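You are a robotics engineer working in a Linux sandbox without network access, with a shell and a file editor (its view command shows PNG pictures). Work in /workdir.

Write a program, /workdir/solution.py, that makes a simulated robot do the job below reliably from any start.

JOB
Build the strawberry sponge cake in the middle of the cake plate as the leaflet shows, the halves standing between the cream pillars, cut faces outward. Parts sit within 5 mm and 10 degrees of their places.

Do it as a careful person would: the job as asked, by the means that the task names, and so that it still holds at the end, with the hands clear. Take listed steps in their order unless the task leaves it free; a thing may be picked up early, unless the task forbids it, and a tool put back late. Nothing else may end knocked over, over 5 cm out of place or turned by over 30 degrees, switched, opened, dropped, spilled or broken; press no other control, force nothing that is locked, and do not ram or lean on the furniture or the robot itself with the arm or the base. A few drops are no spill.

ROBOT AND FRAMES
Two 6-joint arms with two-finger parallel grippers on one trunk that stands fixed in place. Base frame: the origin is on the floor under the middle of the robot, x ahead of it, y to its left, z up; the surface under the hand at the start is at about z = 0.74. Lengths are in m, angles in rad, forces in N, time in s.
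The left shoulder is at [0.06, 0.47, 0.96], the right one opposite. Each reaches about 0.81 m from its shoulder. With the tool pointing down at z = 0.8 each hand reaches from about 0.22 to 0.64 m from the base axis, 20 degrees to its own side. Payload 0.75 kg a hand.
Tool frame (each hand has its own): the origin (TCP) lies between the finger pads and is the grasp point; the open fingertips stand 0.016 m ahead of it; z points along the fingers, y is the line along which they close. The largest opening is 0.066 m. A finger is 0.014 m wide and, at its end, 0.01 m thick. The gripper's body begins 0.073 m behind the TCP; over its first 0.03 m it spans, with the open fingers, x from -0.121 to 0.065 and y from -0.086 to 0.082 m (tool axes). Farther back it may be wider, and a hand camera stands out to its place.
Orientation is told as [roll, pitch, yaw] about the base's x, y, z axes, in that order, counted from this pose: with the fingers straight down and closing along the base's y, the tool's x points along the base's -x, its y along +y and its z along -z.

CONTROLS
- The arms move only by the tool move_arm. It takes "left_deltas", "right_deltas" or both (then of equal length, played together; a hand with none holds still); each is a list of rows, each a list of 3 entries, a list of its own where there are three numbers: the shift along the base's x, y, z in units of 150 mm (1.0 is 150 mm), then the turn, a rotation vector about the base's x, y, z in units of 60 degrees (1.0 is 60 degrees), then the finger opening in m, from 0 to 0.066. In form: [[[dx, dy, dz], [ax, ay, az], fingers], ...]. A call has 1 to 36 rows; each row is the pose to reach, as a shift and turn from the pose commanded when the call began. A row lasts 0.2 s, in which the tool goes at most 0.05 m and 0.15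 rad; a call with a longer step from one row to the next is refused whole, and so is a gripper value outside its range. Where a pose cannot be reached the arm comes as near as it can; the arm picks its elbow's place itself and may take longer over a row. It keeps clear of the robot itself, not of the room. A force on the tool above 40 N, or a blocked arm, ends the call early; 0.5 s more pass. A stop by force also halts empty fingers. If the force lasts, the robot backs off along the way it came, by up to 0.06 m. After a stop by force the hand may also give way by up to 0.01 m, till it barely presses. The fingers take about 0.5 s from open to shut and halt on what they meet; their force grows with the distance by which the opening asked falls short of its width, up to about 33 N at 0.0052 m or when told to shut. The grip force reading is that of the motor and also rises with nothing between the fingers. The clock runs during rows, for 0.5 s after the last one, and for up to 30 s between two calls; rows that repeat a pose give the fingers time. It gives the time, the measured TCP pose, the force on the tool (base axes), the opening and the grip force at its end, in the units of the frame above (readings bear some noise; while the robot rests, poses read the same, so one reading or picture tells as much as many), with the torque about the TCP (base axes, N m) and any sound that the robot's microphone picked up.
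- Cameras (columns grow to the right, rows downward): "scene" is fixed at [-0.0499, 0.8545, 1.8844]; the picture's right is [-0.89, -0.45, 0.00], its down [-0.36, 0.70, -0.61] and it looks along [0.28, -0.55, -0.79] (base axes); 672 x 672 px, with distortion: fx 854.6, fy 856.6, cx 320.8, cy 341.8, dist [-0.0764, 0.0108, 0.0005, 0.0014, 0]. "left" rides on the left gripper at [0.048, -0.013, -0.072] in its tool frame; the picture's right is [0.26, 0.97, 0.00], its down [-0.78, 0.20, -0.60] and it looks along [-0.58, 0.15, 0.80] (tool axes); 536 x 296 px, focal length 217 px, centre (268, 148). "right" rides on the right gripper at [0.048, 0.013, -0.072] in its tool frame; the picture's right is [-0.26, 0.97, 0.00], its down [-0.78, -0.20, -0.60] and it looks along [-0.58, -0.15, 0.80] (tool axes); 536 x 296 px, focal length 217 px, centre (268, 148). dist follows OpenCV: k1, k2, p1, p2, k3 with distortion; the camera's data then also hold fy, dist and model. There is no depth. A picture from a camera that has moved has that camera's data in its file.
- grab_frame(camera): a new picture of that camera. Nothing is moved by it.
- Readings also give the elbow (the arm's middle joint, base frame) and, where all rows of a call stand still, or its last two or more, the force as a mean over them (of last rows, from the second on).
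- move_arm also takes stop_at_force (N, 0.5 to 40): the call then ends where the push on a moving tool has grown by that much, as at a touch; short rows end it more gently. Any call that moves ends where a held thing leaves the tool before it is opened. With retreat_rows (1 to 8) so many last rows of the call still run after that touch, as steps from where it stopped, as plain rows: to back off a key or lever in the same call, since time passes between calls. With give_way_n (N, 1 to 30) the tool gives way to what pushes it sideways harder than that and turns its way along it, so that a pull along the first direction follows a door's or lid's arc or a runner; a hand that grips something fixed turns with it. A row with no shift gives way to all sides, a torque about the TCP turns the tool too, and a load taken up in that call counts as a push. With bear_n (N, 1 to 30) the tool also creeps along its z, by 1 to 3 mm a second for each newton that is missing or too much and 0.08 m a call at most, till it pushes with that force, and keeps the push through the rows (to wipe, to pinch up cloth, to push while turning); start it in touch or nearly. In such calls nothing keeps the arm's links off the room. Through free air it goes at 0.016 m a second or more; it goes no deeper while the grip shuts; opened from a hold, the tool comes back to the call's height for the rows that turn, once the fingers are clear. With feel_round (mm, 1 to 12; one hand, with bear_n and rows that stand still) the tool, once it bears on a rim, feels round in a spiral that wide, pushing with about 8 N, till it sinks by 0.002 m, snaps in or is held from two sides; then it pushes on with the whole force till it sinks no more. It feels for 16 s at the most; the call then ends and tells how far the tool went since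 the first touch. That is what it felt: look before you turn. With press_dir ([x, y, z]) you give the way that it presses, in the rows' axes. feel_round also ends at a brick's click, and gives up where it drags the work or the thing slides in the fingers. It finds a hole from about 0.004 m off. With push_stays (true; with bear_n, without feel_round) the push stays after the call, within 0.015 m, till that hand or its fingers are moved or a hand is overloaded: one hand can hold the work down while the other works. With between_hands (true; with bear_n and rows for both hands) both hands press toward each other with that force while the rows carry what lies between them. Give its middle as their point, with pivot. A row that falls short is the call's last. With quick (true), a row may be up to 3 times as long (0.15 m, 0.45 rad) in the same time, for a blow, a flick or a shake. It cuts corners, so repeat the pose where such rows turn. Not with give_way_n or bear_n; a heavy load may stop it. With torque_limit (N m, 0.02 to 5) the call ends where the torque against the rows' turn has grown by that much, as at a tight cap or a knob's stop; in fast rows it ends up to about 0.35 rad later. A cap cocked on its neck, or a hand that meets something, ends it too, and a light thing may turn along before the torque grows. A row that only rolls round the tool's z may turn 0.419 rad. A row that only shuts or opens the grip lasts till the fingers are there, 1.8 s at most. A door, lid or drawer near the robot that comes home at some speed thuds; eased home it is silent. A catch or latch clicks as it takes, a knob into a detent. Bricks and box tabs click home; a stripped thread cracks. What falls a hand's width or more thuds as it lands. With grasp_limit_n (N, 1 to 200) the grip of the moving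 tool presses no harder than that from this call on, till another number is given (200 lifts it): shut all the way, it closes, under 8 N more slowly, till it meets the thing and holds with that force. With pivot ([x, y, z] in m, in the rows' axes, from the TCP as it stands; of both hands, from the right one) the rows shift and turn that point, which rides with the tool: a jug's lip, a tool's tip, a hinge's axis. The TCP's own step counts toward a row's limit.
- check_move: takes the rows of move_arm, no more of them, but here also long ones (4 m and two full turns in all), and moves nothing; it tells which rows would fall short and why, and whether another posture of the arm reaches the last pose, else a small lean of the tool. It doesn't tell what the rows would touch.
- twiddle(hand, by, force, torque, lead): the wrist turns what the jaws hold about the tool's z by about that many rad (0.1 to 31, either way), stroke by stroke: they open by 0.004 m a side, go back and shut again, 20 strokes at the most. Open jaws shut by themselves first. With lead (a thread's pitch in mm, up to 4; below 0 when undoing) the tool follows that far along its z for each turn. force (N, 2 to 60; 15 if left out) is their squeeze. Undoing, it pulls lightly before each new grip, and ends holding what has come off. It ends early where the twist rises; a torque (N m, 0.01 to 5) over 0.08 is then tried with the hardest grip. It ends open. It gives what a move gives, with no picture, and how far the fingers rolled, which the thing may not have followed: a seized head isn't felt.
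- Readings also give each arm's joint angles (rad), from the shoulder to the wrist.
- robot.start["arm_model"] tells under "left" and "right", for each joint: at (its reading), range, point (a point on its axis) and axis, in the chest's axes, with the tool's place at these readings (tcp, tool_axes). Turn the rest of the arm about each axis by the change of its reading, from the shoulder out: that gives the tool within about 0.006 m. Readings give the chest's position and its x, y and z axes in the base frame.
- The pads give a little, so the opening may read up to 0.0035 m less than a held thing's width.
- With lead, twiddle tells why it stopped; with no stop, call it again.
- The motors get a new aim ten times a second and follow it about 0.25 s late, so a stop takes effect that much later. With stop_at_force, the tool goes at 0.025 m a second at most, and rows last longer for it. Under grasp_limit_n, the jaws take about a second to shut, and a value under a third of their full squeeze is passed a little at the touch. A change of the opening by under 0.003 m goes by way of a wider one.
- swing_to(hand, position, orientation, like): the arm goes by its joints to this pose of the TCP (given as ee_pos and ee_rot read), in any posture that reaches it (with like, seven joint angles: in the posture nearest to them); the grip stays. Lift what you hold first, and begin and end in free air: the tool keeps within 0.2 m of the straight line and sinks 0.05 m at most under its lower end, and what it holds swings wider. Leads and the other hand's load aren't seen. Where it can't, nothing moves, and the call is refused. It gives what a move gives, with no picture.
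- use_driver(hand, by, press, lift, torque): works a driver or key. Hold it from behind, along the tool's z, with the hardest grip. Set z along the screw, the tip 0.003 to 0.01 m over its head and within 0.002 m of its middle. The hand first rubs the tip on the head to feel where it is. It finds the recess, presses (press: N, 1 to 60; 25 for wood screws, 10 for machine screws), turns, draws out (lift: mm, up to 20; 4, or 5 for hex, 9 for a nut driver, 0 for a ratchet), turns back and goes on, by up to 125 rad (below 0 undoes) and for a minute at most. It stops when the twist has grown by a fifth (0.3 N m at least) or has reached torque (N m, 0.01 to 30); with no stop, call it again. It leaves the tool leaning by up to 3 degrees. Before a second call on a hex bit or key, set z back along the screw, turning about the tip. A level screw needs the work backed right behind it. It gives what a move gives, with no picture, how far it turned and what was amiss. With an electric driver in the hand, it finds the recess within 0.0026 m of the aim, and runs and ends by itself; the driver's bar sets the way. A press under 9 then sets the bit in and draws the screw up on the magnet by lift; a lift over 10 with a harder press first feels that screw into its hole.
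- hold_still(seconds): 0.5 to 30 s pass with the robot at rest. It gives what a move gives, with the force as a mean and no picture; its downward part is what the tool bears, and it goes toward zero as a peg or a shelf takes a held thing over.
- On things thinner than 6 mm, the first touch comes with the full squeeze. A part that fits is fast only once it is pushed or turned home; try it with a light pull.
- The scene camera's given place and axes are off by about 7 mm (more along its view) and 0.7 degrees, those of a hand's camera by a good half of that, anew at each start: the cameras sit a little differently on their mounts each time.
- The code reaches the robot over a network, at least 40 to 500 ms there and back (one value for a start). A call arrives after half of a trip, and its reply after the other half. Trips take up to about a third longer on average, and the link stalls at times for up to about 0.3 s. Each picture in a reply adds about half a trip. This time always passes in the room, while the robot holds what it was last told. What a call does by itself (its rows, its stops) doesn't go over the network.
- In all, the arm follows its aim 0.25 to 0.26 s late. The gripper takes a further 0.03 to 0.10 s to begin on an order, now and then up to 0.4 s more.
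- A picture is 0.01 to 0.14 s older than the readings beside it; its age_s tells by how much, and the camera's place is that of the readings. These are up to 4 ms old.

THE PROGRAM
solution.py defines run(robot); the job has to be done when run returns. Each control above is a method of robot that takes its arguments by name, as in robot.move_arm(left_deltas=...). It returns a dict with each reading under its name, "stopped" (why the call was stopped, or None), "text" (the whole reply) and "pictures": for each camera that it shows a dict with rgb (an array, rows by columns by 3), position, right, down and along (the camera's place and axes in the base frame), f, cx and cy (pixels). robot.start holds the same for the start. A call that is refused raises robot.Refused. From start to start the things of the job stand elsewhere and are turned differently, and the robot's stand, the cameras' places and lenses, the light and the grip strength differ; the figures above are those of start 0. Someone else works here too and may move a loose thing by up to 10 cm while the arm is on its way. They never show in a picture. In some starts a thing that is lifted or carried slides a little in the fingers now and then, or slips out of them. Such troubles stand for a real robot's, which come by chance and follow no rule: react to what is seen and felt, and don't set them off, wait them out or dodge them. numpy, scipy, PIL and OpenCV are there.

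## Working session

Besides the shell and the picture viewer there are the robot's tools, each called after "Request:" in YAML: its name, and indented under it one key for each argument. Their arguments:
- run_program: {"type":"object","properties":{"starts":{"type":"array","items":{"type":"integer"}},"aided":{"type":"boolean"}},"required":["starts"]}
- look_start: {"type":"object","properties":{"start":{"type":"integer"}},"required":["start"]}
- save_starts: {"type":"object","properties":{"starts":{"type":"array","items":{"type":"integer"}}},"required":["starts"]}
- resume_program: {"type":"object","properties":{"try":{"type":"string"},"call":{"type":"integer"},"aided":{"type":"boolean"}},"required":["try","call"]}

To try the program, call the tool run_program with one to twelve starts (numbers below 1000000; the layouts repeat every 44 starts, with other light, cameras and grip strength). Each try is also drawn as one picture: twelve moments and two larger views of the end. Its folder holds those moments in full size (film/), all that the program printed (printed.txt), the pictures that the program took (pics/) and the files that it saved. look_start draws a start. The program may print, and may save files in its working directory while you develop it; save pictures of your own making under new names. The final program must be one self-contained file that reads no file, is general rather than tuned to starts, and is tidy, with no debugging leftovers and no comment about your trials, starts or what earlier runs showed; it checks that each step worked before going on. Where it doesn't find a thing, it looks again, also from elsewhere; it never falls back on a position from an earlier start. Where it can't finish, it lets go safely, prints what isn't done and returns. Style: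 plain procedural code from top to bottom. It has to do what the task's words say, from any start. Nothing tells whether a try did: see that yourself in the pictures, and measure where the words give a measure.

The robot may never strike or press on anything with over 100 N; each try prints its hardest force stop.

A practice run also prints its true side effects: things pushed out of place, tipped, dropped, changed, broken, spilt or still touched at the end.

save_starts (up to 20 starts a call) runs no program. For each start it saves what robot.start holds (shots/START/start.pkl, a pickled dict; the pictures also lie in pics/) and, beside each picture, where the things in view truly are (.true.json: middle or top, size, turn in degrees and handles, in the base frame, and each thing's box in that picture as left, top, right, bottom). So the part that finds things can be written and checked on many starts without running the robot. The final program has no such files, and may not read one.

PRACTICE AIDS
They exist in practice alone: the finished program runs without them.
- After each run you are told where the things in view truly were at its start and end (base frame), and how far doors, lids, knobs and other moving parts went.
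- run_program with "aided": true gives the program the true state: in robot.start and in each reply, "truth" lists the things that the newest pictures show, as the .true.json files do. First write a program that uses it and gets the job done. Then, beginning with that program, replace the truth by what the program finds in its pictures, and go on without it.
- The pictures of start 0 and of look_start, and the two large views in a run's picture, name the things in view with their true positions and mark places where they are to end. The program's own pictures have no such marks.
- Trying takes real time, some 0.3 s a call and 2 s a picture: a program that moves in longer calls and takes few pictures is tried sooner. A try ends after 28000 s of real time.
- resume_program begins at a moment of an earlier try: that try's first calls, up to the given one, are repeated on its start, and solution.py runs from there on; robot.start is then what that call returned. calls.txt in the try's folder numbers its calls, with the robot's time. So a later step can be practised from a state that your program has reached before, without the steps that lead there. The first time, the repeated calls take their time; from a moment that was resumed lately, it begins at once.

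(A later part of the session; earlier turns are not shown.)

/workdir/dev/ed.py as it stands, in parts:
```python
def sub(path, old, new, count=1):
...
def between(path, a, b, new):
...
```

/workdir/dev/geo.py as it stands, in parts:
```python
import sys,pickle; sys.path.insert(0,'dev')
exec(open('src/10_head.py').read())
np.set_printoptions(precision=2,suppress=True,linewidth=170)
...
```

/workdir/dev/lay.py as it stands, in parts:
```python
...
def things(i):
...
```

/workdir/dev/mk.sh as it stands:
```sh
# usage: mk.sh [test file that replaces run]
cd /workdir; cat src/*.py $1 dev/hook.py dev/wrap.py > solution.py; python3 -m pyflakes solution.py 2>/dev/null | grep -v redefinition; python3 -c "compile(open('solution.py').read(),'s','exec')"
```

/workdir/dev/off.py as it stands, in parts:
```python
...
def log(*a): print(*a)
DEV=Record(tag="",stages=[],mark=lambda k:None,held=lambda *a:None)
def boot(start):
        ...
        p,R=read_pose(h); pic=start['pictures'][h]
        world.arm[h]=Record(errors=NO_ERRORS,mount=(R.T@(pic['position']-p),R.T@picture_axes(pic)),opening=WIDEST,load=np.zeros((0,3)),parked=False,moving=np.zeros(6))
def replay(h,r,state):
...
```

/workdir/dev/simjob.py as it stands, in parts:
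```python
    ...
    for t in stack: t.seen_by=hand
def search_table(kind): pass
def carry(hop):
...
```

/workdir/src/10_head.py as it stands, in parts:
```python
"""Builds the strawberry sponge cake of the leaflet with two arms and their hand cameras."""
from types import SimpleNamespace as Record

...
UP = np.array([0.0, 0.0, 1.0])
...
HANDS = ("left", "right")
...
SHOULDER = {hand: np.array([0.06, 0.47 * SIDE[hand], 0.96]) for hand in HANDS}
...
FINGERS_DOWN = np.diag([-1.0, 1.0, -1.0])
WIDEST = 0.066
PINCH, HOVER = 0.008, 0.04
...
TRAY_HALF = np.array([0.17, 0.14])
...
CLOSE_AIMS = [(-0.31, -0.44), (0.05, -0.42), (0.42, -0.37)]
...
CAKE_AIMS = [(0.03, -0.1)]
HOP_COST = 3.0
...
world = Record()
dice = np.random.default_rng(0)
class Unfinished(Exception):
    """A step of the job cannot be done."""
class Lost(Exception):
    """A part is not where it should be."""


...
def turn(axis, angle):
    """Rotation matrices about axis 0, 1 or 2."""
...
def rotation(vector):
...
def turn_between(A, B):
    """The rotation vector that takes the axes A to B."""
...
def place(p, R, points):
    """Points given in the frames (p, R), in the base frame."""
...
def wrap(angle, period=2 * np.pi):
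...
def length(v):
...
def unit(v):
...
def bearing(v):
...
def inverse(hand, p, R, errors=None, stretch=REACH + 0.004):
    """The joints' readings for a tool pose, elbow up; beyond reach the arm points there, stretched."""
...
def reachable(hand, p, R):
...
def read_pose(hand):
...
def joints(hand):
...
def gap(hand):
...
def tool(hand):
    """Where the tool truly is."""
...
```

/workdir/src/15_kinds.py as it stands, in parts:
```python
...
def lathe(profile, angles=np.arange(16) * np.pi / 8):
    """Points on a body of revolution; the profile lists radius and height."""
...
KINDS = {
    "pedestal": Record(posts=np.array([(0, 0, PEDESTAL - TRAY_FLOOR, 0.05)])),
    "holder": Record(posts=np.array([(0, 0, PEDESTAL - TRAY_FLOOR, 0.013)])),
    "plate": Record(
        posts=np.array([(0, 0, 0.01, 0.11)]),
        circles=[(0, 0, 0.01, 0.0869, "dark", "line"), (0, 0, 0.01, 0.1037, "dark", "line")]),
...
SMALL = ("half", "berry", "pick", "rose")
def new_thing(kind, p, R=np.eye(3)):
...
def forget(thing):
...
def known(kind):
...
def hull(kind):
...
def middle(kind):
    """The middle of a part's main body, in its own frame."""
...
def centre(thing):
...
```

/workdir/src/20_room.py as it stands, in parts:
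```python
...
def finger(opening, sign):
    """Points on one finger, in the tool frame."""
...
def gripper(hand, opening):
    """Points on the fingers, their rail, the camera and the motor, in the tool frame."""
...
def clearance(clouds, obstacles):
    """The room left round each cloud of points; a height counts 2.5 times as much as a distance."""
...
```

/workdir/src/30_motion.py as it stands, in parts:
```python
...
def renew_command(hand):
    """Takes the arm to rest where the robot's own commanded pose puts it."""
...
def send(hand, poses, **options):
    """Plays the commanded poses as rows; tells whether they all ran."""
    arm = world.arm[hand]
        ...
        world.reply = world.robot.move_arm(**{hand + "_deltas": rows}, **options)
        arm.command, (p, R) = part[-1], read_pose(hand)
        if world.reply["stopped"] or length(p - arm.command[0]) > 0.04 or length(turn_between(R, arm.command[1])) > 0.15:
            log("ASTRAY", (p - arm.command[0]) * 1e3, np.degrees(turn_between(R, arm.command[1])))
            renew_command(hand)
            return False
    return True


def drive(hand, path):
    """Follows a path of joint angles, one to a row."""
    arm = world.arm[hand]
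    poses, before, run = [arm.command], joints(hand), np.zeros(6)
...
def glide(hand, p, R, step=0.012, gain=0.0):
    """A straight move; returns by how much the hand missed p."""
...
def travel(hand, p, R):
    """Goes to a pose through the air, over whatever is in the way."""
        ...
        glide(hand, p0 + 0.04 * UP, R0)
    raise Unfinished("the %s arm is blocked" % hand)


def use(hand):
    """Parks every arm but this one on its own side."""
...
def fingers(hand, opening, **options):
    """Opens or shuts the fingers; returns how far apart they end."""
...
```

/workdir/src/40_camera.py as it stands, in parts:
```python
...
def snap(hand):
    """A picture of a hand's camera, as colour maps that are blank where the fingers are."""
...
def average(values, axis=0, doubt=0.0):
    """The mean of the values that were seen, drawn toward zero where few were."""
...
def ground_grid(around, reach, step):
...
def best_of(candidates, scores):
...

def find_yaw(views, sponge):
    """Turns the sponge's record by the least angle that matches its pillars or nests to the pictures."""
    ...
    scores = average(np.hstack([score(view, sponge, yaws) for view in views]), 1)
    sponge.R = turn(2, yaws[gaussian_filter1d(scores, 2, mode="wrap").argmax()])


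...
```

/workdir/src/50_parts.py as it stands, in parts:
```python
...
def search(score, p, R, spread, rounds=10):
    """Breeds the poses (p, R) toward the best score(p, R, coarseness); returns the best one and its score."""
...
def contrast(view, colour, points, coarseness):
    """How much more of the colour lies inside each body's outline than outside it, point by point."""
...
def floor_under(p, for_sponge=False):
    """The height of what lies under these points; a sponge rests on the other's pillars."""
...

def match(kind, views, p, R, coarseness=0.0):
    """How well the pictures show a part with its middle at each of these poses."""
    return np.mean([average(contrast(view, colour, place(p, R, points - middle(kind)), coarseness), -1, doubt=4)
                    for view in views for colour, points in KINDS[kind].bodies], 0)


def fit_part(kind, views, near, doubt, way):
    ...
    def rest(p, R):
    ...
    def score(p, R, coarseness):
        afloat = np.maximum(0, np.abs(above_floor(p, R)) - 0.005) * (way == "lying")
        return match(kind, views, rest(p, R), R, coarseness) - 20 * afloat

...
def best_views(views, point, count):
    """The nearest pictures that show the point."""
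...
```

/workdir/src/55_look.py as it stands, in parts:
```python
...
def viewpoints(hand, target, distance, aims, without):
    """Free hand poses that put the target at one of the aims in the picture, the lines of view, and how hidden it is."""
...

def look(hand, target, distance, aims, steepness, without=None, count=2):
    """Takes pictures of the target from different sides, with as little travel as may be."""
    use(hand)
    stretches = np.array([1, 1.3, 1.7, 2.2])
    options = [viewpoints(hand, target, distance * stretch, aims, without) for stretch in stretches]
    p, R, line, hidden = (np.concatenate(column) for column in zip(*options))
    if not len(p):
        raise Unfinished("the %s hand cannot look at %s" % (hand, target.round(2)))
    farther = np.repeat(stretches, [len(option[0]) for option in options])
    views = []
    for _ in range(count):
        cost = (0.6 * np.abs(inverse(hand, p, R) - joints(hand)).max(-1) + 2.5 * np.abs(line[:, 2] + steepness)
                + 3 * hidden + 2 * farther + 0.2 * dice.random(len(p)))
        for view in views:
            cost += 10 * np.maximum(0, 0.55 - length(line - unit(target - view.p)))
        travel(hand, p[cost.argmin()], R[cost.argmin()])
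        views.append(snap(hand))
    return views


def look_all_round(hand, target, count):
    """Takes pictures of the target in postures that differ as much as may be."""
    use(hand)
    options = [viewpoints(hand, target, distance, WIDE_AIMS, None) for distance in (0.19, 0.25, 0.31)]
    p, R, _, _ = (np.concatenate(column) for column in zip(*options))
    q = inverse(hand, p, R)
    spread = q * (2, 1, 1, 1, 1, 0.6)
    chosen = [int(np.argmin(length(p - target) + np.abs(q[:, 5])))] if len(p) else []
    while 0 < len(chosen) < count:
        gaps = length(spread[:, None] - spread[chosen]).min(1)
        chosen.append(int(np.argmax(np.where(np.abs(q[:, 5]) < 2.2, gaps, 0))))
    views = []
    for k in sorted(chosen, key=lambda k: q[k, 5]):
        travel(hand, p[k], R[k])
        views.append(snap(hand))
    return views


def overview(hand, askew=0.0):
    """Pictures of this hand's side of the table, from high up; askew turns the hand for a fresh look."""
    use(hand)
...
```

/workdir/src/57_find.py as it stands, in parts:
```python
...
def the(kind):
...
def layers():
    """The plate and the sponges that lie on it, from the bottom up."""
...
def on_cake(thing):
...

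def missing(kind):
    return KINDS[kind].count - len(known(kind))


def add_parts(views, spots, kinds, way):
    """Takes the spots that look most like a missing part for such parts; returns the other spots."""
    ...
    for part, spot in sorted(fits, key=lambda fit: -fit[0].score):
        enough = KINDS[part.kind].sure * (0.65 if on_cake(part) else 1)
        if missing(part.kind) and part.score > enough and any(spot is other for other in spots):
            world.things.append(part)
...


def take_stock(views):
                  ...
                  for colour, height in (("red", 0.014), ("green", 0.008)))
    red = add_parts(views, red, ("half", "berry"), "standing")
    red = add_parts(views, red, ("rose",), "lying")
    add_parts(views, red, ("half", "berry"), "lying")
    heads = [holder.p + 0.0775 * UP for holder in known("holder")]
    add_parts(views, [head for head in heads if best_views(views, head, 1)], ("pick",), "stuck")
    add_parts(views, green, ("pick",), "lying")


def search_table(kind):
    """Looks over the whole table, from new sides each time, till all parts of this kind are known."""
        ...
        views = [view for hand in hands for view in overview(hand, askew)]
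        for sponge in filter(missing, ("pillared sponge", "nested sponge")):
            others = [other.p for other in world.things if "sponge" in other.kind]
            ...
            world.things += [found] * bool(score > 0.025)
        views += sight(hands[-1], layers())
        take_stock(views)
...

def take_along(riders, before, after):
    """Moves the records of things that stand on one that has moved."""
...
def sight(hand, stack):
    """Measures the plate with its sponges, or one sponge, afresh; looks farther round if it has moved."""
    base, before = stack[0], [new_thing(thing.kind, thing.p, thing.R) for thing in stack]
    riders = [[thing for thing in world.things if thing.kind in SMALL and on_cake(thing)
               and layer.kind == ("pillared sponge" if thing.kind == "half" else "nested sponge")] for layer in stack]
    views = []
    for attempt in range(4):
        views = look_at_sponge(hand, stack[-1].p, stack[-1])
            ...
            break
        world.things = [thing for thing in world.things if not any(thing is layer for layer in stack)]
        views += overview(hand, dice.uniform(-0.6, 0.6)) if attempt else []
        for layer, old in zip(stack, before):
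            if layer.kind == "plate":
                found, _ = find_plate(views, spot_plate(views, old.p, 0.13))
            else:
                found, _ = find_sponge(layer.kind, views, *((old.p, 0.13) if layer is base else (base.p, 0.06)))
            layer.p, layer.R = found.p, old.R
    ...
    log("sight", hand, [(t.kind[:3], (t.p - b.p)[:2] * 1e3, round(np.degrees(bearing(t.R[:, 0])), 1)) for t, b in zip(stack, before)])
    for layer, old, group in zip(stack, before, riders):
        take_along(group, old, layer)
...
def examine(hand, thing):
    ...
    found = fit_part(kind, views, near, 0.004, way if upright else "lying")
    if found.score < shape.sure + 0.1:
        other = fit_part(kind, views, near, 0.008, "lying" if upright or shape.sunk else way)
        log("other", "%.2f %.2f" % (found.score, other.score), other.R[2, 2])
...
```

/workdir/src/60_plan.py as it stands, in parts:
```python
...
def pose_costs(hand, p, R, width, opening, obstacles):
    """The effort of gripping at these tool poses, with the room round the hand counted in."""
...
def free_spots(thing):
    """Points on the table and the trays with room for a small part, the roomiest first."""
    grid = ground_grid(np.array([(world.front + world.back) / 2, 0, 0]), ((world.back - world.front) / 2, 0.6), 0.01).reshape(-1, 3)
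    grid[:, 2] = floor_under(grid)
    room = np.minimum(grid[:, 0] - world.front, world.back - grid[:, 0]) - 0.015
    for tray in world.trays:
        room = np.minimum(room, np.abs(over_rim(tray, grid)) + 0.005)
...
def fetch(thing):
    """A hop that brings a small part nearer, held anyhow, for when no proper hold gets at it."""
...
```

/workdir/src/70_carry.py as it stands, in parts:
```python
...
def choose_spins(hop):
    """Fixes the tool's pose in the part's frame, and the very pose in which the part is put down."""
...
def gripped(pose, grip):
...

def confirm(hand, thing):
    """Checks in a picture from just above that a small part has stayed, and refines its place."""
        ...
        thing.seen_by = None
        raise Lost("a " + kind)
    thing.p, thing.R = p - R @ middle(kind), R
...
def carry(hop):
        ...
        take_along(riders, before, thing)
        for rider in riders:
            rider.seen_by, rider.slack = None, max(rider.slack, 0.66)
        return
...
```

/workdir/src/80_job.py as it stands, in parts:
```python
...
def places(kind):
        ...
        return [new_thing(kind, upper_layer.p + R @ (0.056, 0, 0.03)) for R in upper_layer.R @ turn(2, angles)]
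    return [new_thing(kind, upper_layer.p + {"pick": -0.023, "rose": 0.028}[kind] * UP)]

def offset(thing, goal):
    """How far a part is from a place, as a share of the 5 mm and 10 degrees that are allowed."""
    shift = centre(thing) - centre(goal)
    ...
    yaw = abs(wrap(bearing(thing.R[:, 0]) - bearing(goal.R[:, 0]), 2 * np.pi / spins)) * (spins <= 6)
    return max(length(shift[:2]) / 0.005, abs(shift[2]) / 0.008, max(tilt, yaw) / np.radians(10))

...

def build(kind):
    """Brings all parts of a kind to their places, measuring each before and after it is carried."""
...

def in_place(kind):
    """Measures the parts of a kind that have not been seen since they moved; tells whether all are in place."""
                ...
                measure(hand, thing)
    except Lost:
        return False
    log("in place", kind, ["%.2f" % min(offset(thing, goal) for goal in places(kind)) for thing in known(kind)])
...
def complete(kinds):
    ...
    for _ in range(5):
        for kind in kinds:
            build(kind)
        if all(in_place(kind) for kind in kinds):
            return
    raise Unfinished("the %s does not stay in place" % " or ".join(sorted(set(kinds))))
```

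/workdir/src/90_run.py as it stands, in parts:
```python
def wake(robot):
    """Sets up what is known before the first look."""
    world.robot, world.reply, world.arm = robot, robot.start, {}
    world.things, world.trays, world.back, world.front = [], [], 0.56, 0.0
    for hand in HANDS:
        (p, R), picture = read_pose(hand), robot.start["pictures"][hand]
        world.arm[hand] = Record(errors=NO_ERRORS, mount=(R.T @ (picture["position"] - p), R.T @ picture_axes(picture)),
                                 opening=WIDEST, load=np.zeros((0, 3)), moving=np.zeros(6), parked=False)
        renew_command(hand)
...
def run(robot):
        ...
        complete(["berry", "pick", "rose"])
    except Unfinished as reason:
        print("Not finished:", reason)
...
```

```bash
cd /workdir && cp -r src dev/old/src_015 && cat > dev/e3.py <<'E'
exec(open('/workdir/dev/ed.py').read())
sub('10_head.py','''    """A part is not where it should be."""''','''    """A part is not where it should be, or a move has failed; the step is tried again."""''')
sub('15_kinds.py','''    "plate": Record(''','''    "hand": Record(
        posts=np.array([(x, y, z, 0.045) for x, y in ((-0.1, 0), (0.03, 0), (0, -0.06), (0, 0.06)) for z in (-0.07, -0.15)]
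                       + [(0, 0, 0, 0.045), (0, 0, -0.26, 0.07)])),
    "plate": Record(''')
# motion
between('30_motion.py','        arm.command, (p, R) = part[-1]','    return True','''        arm.command, (p, R) = part[-1], read_pose(hand)
        ran = not world.reply["stopped"] and length(p - part[-1][0]) < 0.07 and length(turn_between(R, part[-1][1])) < 0.2
        if not ran:
            log("ASTRAY", (p - arm.command[0]) * 1e3, np.degrees(turn_between(R, arm.command[1])))
            renew_command(hand)
        if arm.hop and abs(gap(hand) - arm.hop.grip.width) > arm.hop.grip.play:
            log("BAD GRIP", gap(hand))
            raise Lost("the %s is not held as it should be" % arm.hop.thing.kind)
        if not ran:
            return False
''')
sub('30_motion.py','''    """Plays the commanded poses as rows; tells whether they all ran."""''','''    """Plays the commanded poses as rows, minding the grip; tells whether they all ran."""''')
sub('30_motion.py','raise Unfinished("the %s arm is blocked" % hand)','raise Lost("the %s arm is blocked" % hand)')
# parts
sub('50_parts.py','''def match(kind, views, p, R, coarseness=0.0):
    """How well the pictures show a part with its middle at each of these poses."""
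    return np.mean([average(contrast(view, colour, place(p, R, points - middle(kind)), coarseness), -1, doubt=4)
                    for view in views for colour, points in KINDS[kind].bodies], 0)''','''def match(kind, views, p, R, coarseness=0.0, stuck=False):
    """How well the pictures show a part with its middle at each of these poses; of a stuck one, only the head shows."""
    return np.mean([average(contrast(view, colour, place(p, R, points - middle(kind)), coarseness), -1, doubt=4)
                    for view in views for colour, points in KINDS[kind].bodies[:1 if stuck else 2]], 0)''')
sub('50_parts.py','return match(kind, views, rest(p, R), R, coarseness) - 20 * afloat','return match(kind, views, rest(p, R), R, coarseness, way == "stuck") - 20 * afloat')
# looking
between('55_look.py','def look(hand','def look_all_round','''def look(hand, target, distance, aims, steepness, without=None, count=2):
    """Takes pictures of the target from different sides, with as little travel as may be."""
    use(hand)
    stretches = np.array([1, 1.3, 1.7, 2.2])
    options = [viewpoints(hand, target, distance * stretch, aims, without) for stretch in stretches]
    p, R, line, hidden = (np.concatenate(column) for column in zip(*options))
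    if not len(p):
        raise Unfinished("the %s hand cannot look at %s" % (hand, target.round(2)))
    farther = np.repeat(stretches, [len(option[0]) for option in options])
    views = []
    for _ in range(count):
        cost = (0.6 * np.abs(inverse(hand, p, R) - joints(hand)).max(-1) + 2.5 * np.abs(line[:, 2] + steepness)
                + 3 * hidden + 2 * farther + 0.2 * dice.random(len(p)))
        for view in views:
            cost += 10 * np.maximum(0, 0.55 - length(line - unit(target - view.p)))
        travel(hand, p[cost.argmin()], R[cost.argmin()])
        views.append(snap(hand))
    return views


def look_across(view, target):
    """The other hand's picture of what a hand holds, taken across the line of that hand's own view."""
    other, body = HANDS[view.hand == "left"], new_thing("hand", *tool(view.hand))
    world.things.append(body)
    try:
        options = [viewpoints(other, target, distance, CLOSE_AIMS + CAKE_AIMS, body) for distance in (0.19, 0.23, 0.27, 0.32)]
        p, R, line, hidden = (np.concatenate(column) for column in zip(*options))
        if not len(p):
            return []
        best = np.argmin(3 * (line @ unit(target - view.p)) ** 2 - 4 * line[:, 2] + 8 * length(p - target) + 3 * hidden
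                         + 0.6 * np.abs(inverse(other, p, R) - joints(other)).max(-1))
        world.arm[other].parked = False
        travel(other, p[best], R[best])
        views = [snap(other)]
        use(view.hand)
        return views
    finally:
        forget(body)


''')
# finding
sub('57_find.py','''def missing(kind):''','''def riders(layer):
    """The small parts that a sponge bears."""
    shifts = [(thing, centre(thing) - layer.p) for thing in world.things if thing.kind in SMALL and "sponge" in layer.kind]
    return [thing for thing, shift in shifts if length(shift[:2]) < 0.08 and 0.03 < shift[2] < 0.09]


def missing(kind):''')
sub('57_find.py','''    heads = [holder.p + 0.0775 * UP for holder in known("holder")]
    add_parts(views, [head for head in heads if best_views(views, head, 1)], ("pick",), "stuck")
    add_parts(views, green, ("pick",), "lying")''','''    add_parts(views, green, ("pick",), "lying")''')
sub('57_find.py','''    red = add_parts(views, red, ("half", "berry"), "standing")
''','''    for kind, others in (("pick", [holder.p + 0.0775 * UP for holder in known("holder")]), ("rose", [])):
        heads = others + [centre(places(kind)[0])] * (len(layers()) == 3)
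        add_parts(views, [head for head in heads if best_views(views, head, 1)], (kind,), "stuck")
    red = add_parts(views, red, ("half", "berry"), "standing")
''')
sub('57_find.py','''        enough = KINDS[part.kind].sure * (0.65 if on_cake(part) else 1)
''','''        enough = KINDS[part.kind].sure * (0.65 if on_cake(part) and way != "stuck" else 1)
        if way == "stuck" and length((centre(part) - spot)[:2]) > 0.01:
            continue
''')
between('57_find.py','        for sponge in filter(missing','        views += sight(hands[-1]','')
sub('57_find.py','''    base, before = stack[0], [new_thing(thing.kind, thing.p, thing.R) for thing in stack]
    riders = [[thing for thing in world.things if thing.kind in SMALL and on_cake(thing)
               and layer.kind == ("pillared sponge" if thing.kind == "half" else "nested sponge")] for layer in stack]
    views = []
''','''    before, borne = [new_thing(layer.kind, layer.p, layer.R) for layer in stack], [riders(layer) for layer in stack]
''')
sub('57_find.py','''        world.things = [thing for thing in world.things if not any(thing is layer for layer in stack)]
        views += overview(hand, dice.uniform(-0.6, 0.6)) if attempt else []
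''','''        views += overview(hand, dice.uniform(-0.6, 0.6)) if attempt else []
        world.things = [thing for thing in world.things if not any(thing is layer for layer in stack)]
''')
sub('57_find.py','*((old.p, 0.13) if layer is base else (base.p, 0.06)))','old.p, 0.13)')
sub('57_find.py','zip(stack, before, riders)','zip(stack, before, borne)')
sub('57_find.py','''def take_along(riders, before, after):''','''def take_along(group, before, after):''')
sub('57_find.py','''    for rider in riders:
        rider.p, rider.R =''','''    for rider in group:
        rider.p, rider.R =''')
sub('57_find.py','''    if found.score < shape.sure + 0.1:
''','''    if upright and shape.sunk and length((centre(found) - near)[:2]) > 0.01:
        found.score = 0.0
    if found.score < shape.sure + 0.1:
''')
sub('57_find.py','raise Lost("a " + kind)','raise Lost("a %s is not where it was" % kind)')
# planning
between('60_plan.py','    grid = ground_grid(np.array([(world.front','    for tray in world.trays:','''    sides = sorted(tray.p[1] for tray in world.trays)
    low, high = np.array([world.front + 0.02, sides[0] - TRAY_HALF[1], 0]), np.array([world.back - 0.015, sides[1] + TRAY_HALF[1], 0])
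    grid = ground_grid((low + high) / 2, (high - low)[:2] / 2, 0.01).reshape(-1, 3)
    room = np.minimum(grid - low, high - grid)[:, :2].min(-1)
    grid[:, 2] = floor_under(grid)
''')
between('60_plan.py','    for hand in HANDS:\n        taking',None,'''    for hand, pinch in product(HANDS, PINCH + width * np.array([0, 0.2])):
        taking = (pose_costs(hand, here - pinch * R[..., 2], R, width, opening, posts(thing))
                  + 3 * (R[..., 1] @ thing.R[:, 2]) ** 2 + 3 * (pinch > PINCH))
        for spot in spots[length((spots - SHOULDER[hand])[:, :2]) < 0.57][:5]:
            there = spot + (here[2] - floor_under(here)) * UP
            leaving = pose_costs(hand, there - pinch * R[..., 2], R, width, opening, posts(thing))
            swing = wrap(headings[:, None] - headings[..., None])
            costs = taking[..., None] + leaving[:, None] + 0.3 * np.abs(swing)
            best = np.unravel_index(costs.argmin(), costs.shape)
            options.append((costs[best], hand, pinch, R[best[:2]], there, turn(2, swing[best])))
    if not options:
        return Record(thing=thing, cost=np.inf)
    cost, hand, pinch, R, there, swing = min(options, key=lambda option: option[0])
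    grip = Record(p=middle(thing.kind) - pinch * thing.R.T @ R[:, 2], R=thing.R.T @ R, width=width, opening=opening, play=0.8 * width)
    end = new_thing(thing.kind, there + swing @ (thing.p - here), swing @ thing.R)
    return Record(thing=thing, hand=hand, grip=grip, end=end, goal=None, cost=cost + 4 * HOP_COST, turns=None)
''')
sub('10_head.py','from types import','from itertools import product\nfrom types import')
# carrying
between('70_carry.py','def confirm(',None,'''def confirm_part(view, thing):
    """Tells from a close picture whether a small part has stayed, and refines its place."""
    kind, views, stuck = thing.kind, thing.views + [view], KINDS[thing.kind].sunk and thing.R[2, 2] > 0.98
    spread = np.array([0.001, 0.001, 0, 0, 0, 0.05 * (kind == "half")])
    p, R, _ = search(lambda p, R, coarseness: match(kind, views, p, R, 0, stuck), centre(thing)[None], thing.R[None], spread, 5)
    log("confirm %.2f" % match(kind, [view], p[None], R[None], 0, stuck)[0], (p - centre(thing)) * 1e3, "%.1f" % np.degrees(length(turn_between(thing.R, R))))
    thing.p, thing.R = p - R @ middle(kind), R
    return match(kind, [view], p[None], R[None], 0, stuck)[0] > 0.4 * KINDS[kind].sure


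def confirm_sponge(view, sponge):
    """Tells from a close picture whether a sponge has stayed."""
    shifts = np.vstack([np.zeros(3), lathe([(0.012, 0), (0.03, 0)])])
    scores = [top_score(view, new_thing(sponge.kind, sponge.p + shift), bearing(sponge.R[None, :, 0])) for shift in shifts]
    scores = average(np.vstack(scores), 1, doubt=20)
    log("confirm %.3f %.3f" % (scores[0], scores[1:].max()))
    return scores[0] > 0.5 * scores[1:].max()


def check_stem(hop):
    """Measures with both cameras how a part with a stem sits in the fingers; tells whether it can be stuck in so."""
    hand, grip, kind = hop.hand, hop.grip, hop.thing.kind
    views, (tool_p, tool_R) = [snap(hand)], tool(hand)
    R0 = tool_R @ grip.R.T
    p0, spread = tool_p + R0 @ (middle(kind) - grip.p), np.array([0.0015] * 3 + [0.08] * 3)
    views += look_across(views[0], p0 - 0.5 * R0 @ middle(kind))

    def score(p, R, coarseness):
        unlikely = (length(p - p0) / 0.003) ** 2 + (length(turn_between(R0, R)) / 0.15) ** 2
        return match(kind, views, p, R, coarseness) - 0.015 * np.log1p(unlikely)

    moves = dice.normal(size=(600, 6)) * spread * dice.uniform(0, 3, (600, 1))
    p, R, best = search(score, p0 + moves[:, :3], rotation(moves[:, 3:]) @ R0, spread, 12)
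    log("stem %.2f" % best, "was %.2f" % match(kind, views, p0[None], R0[None])[0], len(views), "head", (p - p0) * 1e3 @ tool_R, "turn", np.degrees(turn_between(R0, R)) @ tool_R, "tip", (p - p0 - (R - R0) @ middle(kind)) * 1e3)
    DEV.held(p0, R0, p, R)
    if best > 0.5 * KINDS[kind].sure:
        grip.p, grip.R = middle(kind) + R.T @ (tool_p - p), R.T @ tool_R
        world.arm[hand].load = (hull(kind) - grip.p) @ grip.R
    p, R = gripped(hop.end, grip)
    return reachable(hand, p, R) and clearance(place(p, R, gripper(hand, grip.opening))[None], posts())[0] > -0.008


def let_go(hop, rise):
    arm = world.arm[hop.hand]
    arm.hop, arm.load = None, np.zeros((0, 3))
    fingers(hop.hand, hop.grip.opening)
    p, R = tool(hop.hand)
    glide(hop.hand, p + rise * UP, R)


def leave(thing, p, R):
    """Notes where a part has been left, with whatever it bears."""
    borne = riders(thing)
    take_along(borne, thing, new_thing(thing.kind, p, R))
    for rider in borne:
        rider.seen_by, rider.slack = None, max(rider.slack, 0.66)
    thing.p, thing.R, thing.seen_by = p, R, None
    world.things.append(thing)


def lay_aside(hop):
    """Lowers a part that cannot go to its place: a small one on to a free spot, a sponge on to what is under it."""
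    hand, (p, R) = hop.hand, tool(hop.hand)
    points = np.vstack([world.arm[hand].load, finger(gap(hand), 1), finger(gap(hand), -1)])
    if hop.thing.kind in SMALL:
        attitudes = np.vstack([turn(2, np.arange(12) * np.pi / 6) @ axes for axes in (R, FINGERS_DOWN)])
        spots = free_spots(hop.thing)[:, None] + (HOVER - (attitudes[:, 2] @ points.T).min(-1))[:, None] * UP
        attitudes = np.broadcast_to(attitudes, spots.shape + (3,))
        costs = pose_costs(hand, spots - (HOVER - 0.002) * UP, attitudes, gap(hand), hop.grip.opening, posts())
        costs += 2 * length(spots - p) + 3 * (np.arange(24) >= 12)
        if np.isfinite(costs).any():
            with suppress(Lost):
                travel(hand, best_of(spots, -costs)[0], best_of(attitudes, -costs)[0])
    p, R = tool(hand)
    glide(hand, np.r_[p[:2], floor_under(p, hop.thing.kind not in SMALL) - (points @ R[2]).min()], R)


def empty_hands():
    """Ends a carry that has gone wrong, with the part put down and the hand clear of it."""
    for hand, arm in world.arm.items():
        hop, arm.hop = arm.hop, None
        if hop:
            if len(arm.load) and gap(hand) > 0.003:
                lay_aside(hop)
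            p, R = tool(hand)
            R = R @ hop.grip.R.T
            p = p - R @ hop.grip.p
            let_go(hop, 2 * HOVER)
            if hop.thing.kind not in SMALL:
                leave(hop.thing, np.r_[p[:2], floor_under(p, for_sponge=True)], turn(2, bearing(R[:, 0])))


def pick_up(hop, rise):
    hand, thing, grip, arm = hop.hand, hop.thing, hop.grip, world.arm[hop.hand]
    use(hand)
    fingers(hand, grip.opening)
    p, R = gripped(thing, grip)
    travel(hand, p + HOVER * UP, R)
    thing.seen_by = None
    if not (confirm_part if thing.kind in SMALL else confirm_sponge)(snap(hand), thing):
        raise Lost("the %s has moved" % thing.kind)
    p, R = gripped(thing, grip)
    miss = lower(hand, p, R, (0.028, 0.012, 0.0))
    log("grasp", hand, thing.kind, "miss", miss * 1e3, "tilt %.0f" % np.degrees(np.arccos(-R[2, 2])), "h %.0f" % (grip.p[2] * 1e3), *DEV.stages[-2:])
    if length(miss) > 0.008:
        glide(hand, p + 2 * HOVER * UP, R)
        raise Lost("the fingers cannot get round the " + thing.kind)
    forget(thing)
    arm.hop = hop
    fingers(hand, 0.0, grasp_limit_n=12 if thing.kind in SMALL else 200)
    grip.p = grip.p - thing.R.T @ (miss - R[:, 1] * (miss @ R[:, 1]))
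    arm.load = (hull(thing.kind) - grip.p) @ grip.R
    DEV.gap = gap(hand)
    glide(hand, p + rise * UP, R, gain=0.7)


def put_down(hop, heights):
    """Lowers the part and lets it go, unless something stops it short; tells whether it is down."""
    hand, (p, R) = hop.hand, gripped(hop.end, hop.grip)
    miss = lower(hand, p, R, heights)
    log("put", "miss", miss * 1e3, "gap %.1f %.1f" % (DEV.gap * 1e3, gap(hand) * 1e3), "tilt %.0f" % np.degrees(np.arccos(-R[2, 2])), *DEV.stages[-3:])
    if miss[2] < (-0.011 if hop.thing.kind in SMALL else -0.02):
        glide(hand, p + (heights[0] + 0.012) * UP, R)
        return False
    let_go(hop, HOVER)
    leave(hop.thing, hop.end.p, hop.end.R)
    return True


def carry(hop):
    """Takes a part from where it is to the end of the hop."""
    if hop.grip is None:
        choose_spins(hop)
    thing, hand, sunk = hop.thing, hop.hand, KINDS[hop.thing.kind].sunk
    if thing.kind not in SMALL and length(hop.end.p - thing.p) < 0.07:
        pick_up(hop, 0.016)
        p, R = gripped(hop.end, hop.grip)
        glide(hand, p + 0.012 * UP, R, gain=0.7)
        if put_down(hop, (0.008, 0.004, -0.002)):
            return
    else:
        pick_up(hop, HOVER + sunk * (thing.R[2, 2] > 0.98))
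        sunk *= hop.end.R[2, 2] > 0.98
        DEV.tag += " held"
        for _ in range(3 if sunk else 1):
            p, R = gripped(hop.end, hop.grip)
            travel(hand, p + (sunk + HOVER) * UP, R)
            if sunk and not check_stem(hop):
                break
            if put_down(hop, (sunk + 0.028, sunk + 0.012, sunk + 0.005, -0.0015)):
                return
    layers()[-1].seen_by = None
    raise Lost("the %s does not go into its place" % thing.kind)
''')
sub('10_head.py','from itertools','from contextlib import suppress\nfrom itertools')
between('40_camera.py','def find_yaw','    sponge.R = turn(2, yaws','''def top_score(view, sponge, yaws):
    """How well the sponge's pillars or nests show, point by point, for each yaw."""
    return (pillar_score if sponge.kind == "pillared sponge" else nest_score)(view, sponge, yaws)


def find_yaw(views, sponge):
    """Turns the sponge's record by the least angle that matches its pillars or nests to the pictures."""
    yaws = bearing(sponge.R[:, 0]) + np.radians(np.arange(-30, 30, 0.5))
    scores = average(np.hstack([top_score(view, sponge, yaws) for view in views]), 1)
''')
# job
sub('80_job.py','"rose": 0.028}','"rose": 0.0295}')
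sub('80_job.py','''    return max(length(shift[:2]) / 0.005, abs(shift[2]) / 0.008, max(tilt, yaw) / np.radians(10))''','''    sideways = 0.015 if KINDS[thing.kind].sunk else 0.005
    return max(length(shift[:2]) / sideways, abs(shift[2]) / 0.008, max(tilt, yaw) / np.radians(10))''')
sub('80_job.py','''    """How far a part is from a place, as a share of the 5 mm and 10 degrees that are allowed."""''','''    """How far a part is from a place, as a share of the 5 mm and 10 degrees allowed; a hole centres a stem by itself."""''')
between('80_job.py','def build(','def in_place','''def recover(setback):
    """Frees the hands after a setback, so that the step can begin anew."""
    log("LOST", setback)
    world.setbacks += 1
    if world.setbacks > 25:
        raise Unfinished(setback)
    empty_hands()


def build(kind):
    """Brings all parts of a kind to their places, measuring each before and after it is carried."""
    DEV.mark(kind)
    for _ in range(30 + 25 * KINDS[kind].count):
        try:
            search_table(kind)
            loose, goals = sort_out(kind)
            if not goals:
                return
            hop = next_hop(loose, goals)
            if hop.cost > 4 * HOP_COST and hop.thing.kind in SMALL:
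                hop = min([hop] + [fetch(thing) for thing in loose if not on_cake(thing)], key=lambda hop: hop.cost)
            work(hop, loose)
        except Lost as setback:
            recover(setback)
    raise Unfinished("the %s does not stay in place" % kind)


def fetch_rose():
    """Brings the rose nearer if it lies far off, where the cake would come to hide it."""
    for _ in range(8):
        try:
            search_table("rose")
            rose = the("rose")
            if min(length((centre(rose) - SHOULDER[hand])[:2]) for hand in HANDS) < 0.63:
                return
            hop = fetch(rose)
            if np.isinf(hop.cost) and rose.seen_by:
                return
            work(hop, [rose])
        except Lost as setback:
            recover(setback)


''')
sub('80_job.py','''    except Lost:
        return False''','''    except Lost as setback:
        recover(setback)
        return False''')
sub('80_job.py','''        for kind in kinds:
            build(kind)
''','''        for kind in kinds:
            build(kind)
        for berry in known("berry") if "berry" in kinds else []:
            berry.seen_by, berry.slack = None, max(berry.slack, 0.8)
''')
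sub('90_run.py','world.robot, world.reply, world.arm = robot, robot.start, {}','world.robot, world.reply, world.arm, world.setbacks = robot, robot.start, {}, 0')
sub('90_run.py','opening=WIDEST, load','opening=WIDEST, hop=None, load')
between('90_run.py','    except Unfinished as reason:',None,'''    except (Unfinished, robot.Refused) as reason:
        print("Not finished:", reason)
    with suppress(Lost, robot.Refused):
        empty_hands()
        use(None)
''')
E
python3 dev/e3.py && sed -i 's/world.arm\[h\]=Record(errors=NO_ERRORS,/world.setbacks=0; world.arm[h]=Record(hop=None,errors=NO_ERRORS,/' dev/off.py && sh dev/mk.sh && grep -h " grasp " runs/01[345]*/log.txt | sed 's/.*miss \[//; s/\].*//' | awk '{print sqrt($1*$1+$2*$2+$3*$3)}' | sort -n | tail -5 | tr '\n' ' '
```

```text
5.93801 7.25672 46.4238 156.607 187.469 
```

```bash
cd /workdir && grep -H " grasp " runs/01[345]*/log.txt | sed 's/  */ /g; s/\[ /[/g' | awk '{s=$0; sub(/.*miss \[/,"",s); sub(/\].*/,"",s); split(s,a," "); if (sqrt(a[1]^2+a[2]^2+a[3]^2)>4) print}' | cut -c1-210; sed -i 's/def search_table(kind): pass/def search_table(kind): pass\ndef recover(s): raise s/' dev/simjob.py; timeout 550 python3 dev/simjob.py 29 14 0
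```

```text
runs/013_start3/log.txt: 404.3 576 53 grasp left pillared sponge miss [1. -1.5 4.5] gap 51.6 moved [-0.2 -0.5 0.5] tilt 0 grip [0. 0. 58.]
runs/013_start3/log.txt: 750.0 1136 96 grasp right half miss [-0.8 -1.6 -3.8] gap 14.8 moved [1.1 0.9 0.4] tilt 38 grip [-7.5 4.9 19.3]
runs/014_start0/log.txt: 224.0 330 26 grasp left half miss [1.8 -1.1 4. ] gap 14.5 moved [0.4 0.4 -0.2] tilt 0 h 21 [0.1 0.6 -1.9] [-0.5 0.6 -0.5]
runs/014_start15/log.txt: 413.6 581 33 grasp left pillared sponge miss [0.1 0. -4.9] gap 51.6 moved [0.5 0.3 -0.2] tilt 30 h 57 [-0.7 -3.1 -4.9] [-0.2 2.5 -5.7]
runs/014_start15/log.txt: 452.2 640 35 grasp left half miss [0.6 0.3 -4. ] gap 13.9 moved [1.1 1.5 -0.2] tilt 15 h 25 [0.7 0.8 -5.1] [0.2 -0.3 -4. ]
runs/014_start15/log.txt: 497.2 708 40 grasp left half miss [1.1 1.1 -3.7] gap 12.7 moved [-1.3 0.6 -0.9] tilt 23 h 28 [-0.3 0.1 -4.9] [-0.4 1. -5.4]
runs/014_start15/log.txt: 562.5 802 42 grasp left pillared sponge miss [-0.7 -0.2 -4.1] gap 50.3 moved [0.9 -0.3 -0.1] tilt 38 h 61 [-0.2 -0.5 -4.3] [1.2 0.4 -4.6]
runs/014_start15/log.txt: 600.0 853 45 grasp left half miss [-0.3 -0.5 -5. ] gap 13.7 moved [0.3 -0. -0.3] tilt 15 h 25 [0.8 0.6 -4.9] [-0.5 -1.2 -5.1]
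runs/014_start15/log.txt: 673.8 962 47 grasp left pillared sponge miss [0.3 -0.6 -5.9] gap 49.7 moved [0.4 -0.1 -0.1] tilt 38 h 61 [-0.3 0.1 -5.4] [-0.7 0.8 -7. ]
runs/014_start15/log.txt: 713.1 1025 50 grasp left half miss [-1. -1.6 -5.4] gap 11.7 moved [1.7 0.2 0.2] tilt 8 h 29 [0.6 1.9 -3.8] [1. 1. -5.4]
runs/014_start15/log.txt: 750.2 1079 52 grasp left half miss [0.9 -0.3 -5.8] gap 13.0 moved [-0.6 -0.1 -2.5] tilt 23 h 28 [0.4 -0.9 -3.6] [-0.6 2.1 -6.7]
runs/014_start15/log.txt: 783.1 1136 54 grasp left half miss [-1.3 1. -5. ] gap 12.6 moved [0.7 -0.7 0.4] tilt 23 h 28 [-1.1 -2. -0.3] [0.2 -1.2 -4.5]
runs/014_start15/log.txt: 817.1 1190 55 grasp left pillared sponge miss [-1.2 0.9 -7.1] gap 50.4 moved [0.3 0.6 -0.5] tilt 38 h 61 [-0.4 -1. -5.3] [0.2 -1.2 -4.8]
runs/014_start15/log.txt: 855.2 1255 58 grasp left half miss [-0.1 -0. -4.2] gap 12.7 moved [2.2 0.2 0.2] tilt 0 h 29 [0.6 1.2 -4.5] [2.2 0.9 -4.7]
runs/014_start15/log.txt: 884.2 1299 59 grasp left half miss [-0.3 -2. -4.2] gap 12.8 moved [0.9 0.5 -0.2] tilt 23 h 28 [-0.4 0.1 -6.3] [1.8 0.9 -4.9]
runs/014_start15/log.txt:1167.7 1785 81 grasp left berry miss [-1.1 1. -46.4] gap 0.0 moved [-0.3 -1.5 0.1] tilt 45 h 25 [0.3 -2.2 -46.4] [0.3 -0.4 -46.9]
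runs/014_start15/log.txt:1302.8 2020 88 grasp left berry miss [-24.2 0.4 -185.9] gap 0.0 moved [-0. -0.1 -0.1] tilt 45 h 25 [-21.6 1.5 -112.4] [-23.7 0.2 -153.7]
runs/014_start15/log.txt:1517.0 2420 102 grasp left berry miss [-55.8 -36.9 -141.6] gap 0.0 moved [-0.1 -0.1 -0.1] tilt 45 h 25 [-81.9 -38.8 -121.2] [-95.1 -41. -141.4]
runs/014_start3/log.txt: 409.6 642 43 grasp right half miss [-1.9 -1.5 -5.1] gap 14.6 moved [0.4 0.4 0.1] tilt 37 h 19 [-0.1 0.1 -0.8] [0.2 2.1 2.7]
runs/015_start29/log.txt: 244.9 338 32 grasp right pillared sponge miss [-1.5 -1.4 -3.7] gap 51.8 moved [-0.7 0.2 -1.4] tilt 8 h 58 [1.2 -0.3 -0.7] [-0.4 0.1 2.1]
29 0.75 0.58 SL> SR0 hR2 hL> hR0 hL> hR0 SRt hL> hR1 hL> hR0 SRt hL>! hL> hR0 NR0 bR1 bR1 bR1 bR1 bR1 bR1 pL3 45s
14 0.69 0.69 SL1 SR> hL1 hL2 hL2 SLt hL3 SLt hL3 SLt hL>! hL3 SR3 NR2 bR3 bR3 bR2 bR2 bR3 bR1 pL2 29s
0 0.61 0.61 SL1 hL1 hL1 hL2 SLt hL1 hL> hL0 SLt hL> hL1 NR1 bR2 bR1 bR2 bR1 bR1 bR1 pL1 36s
```

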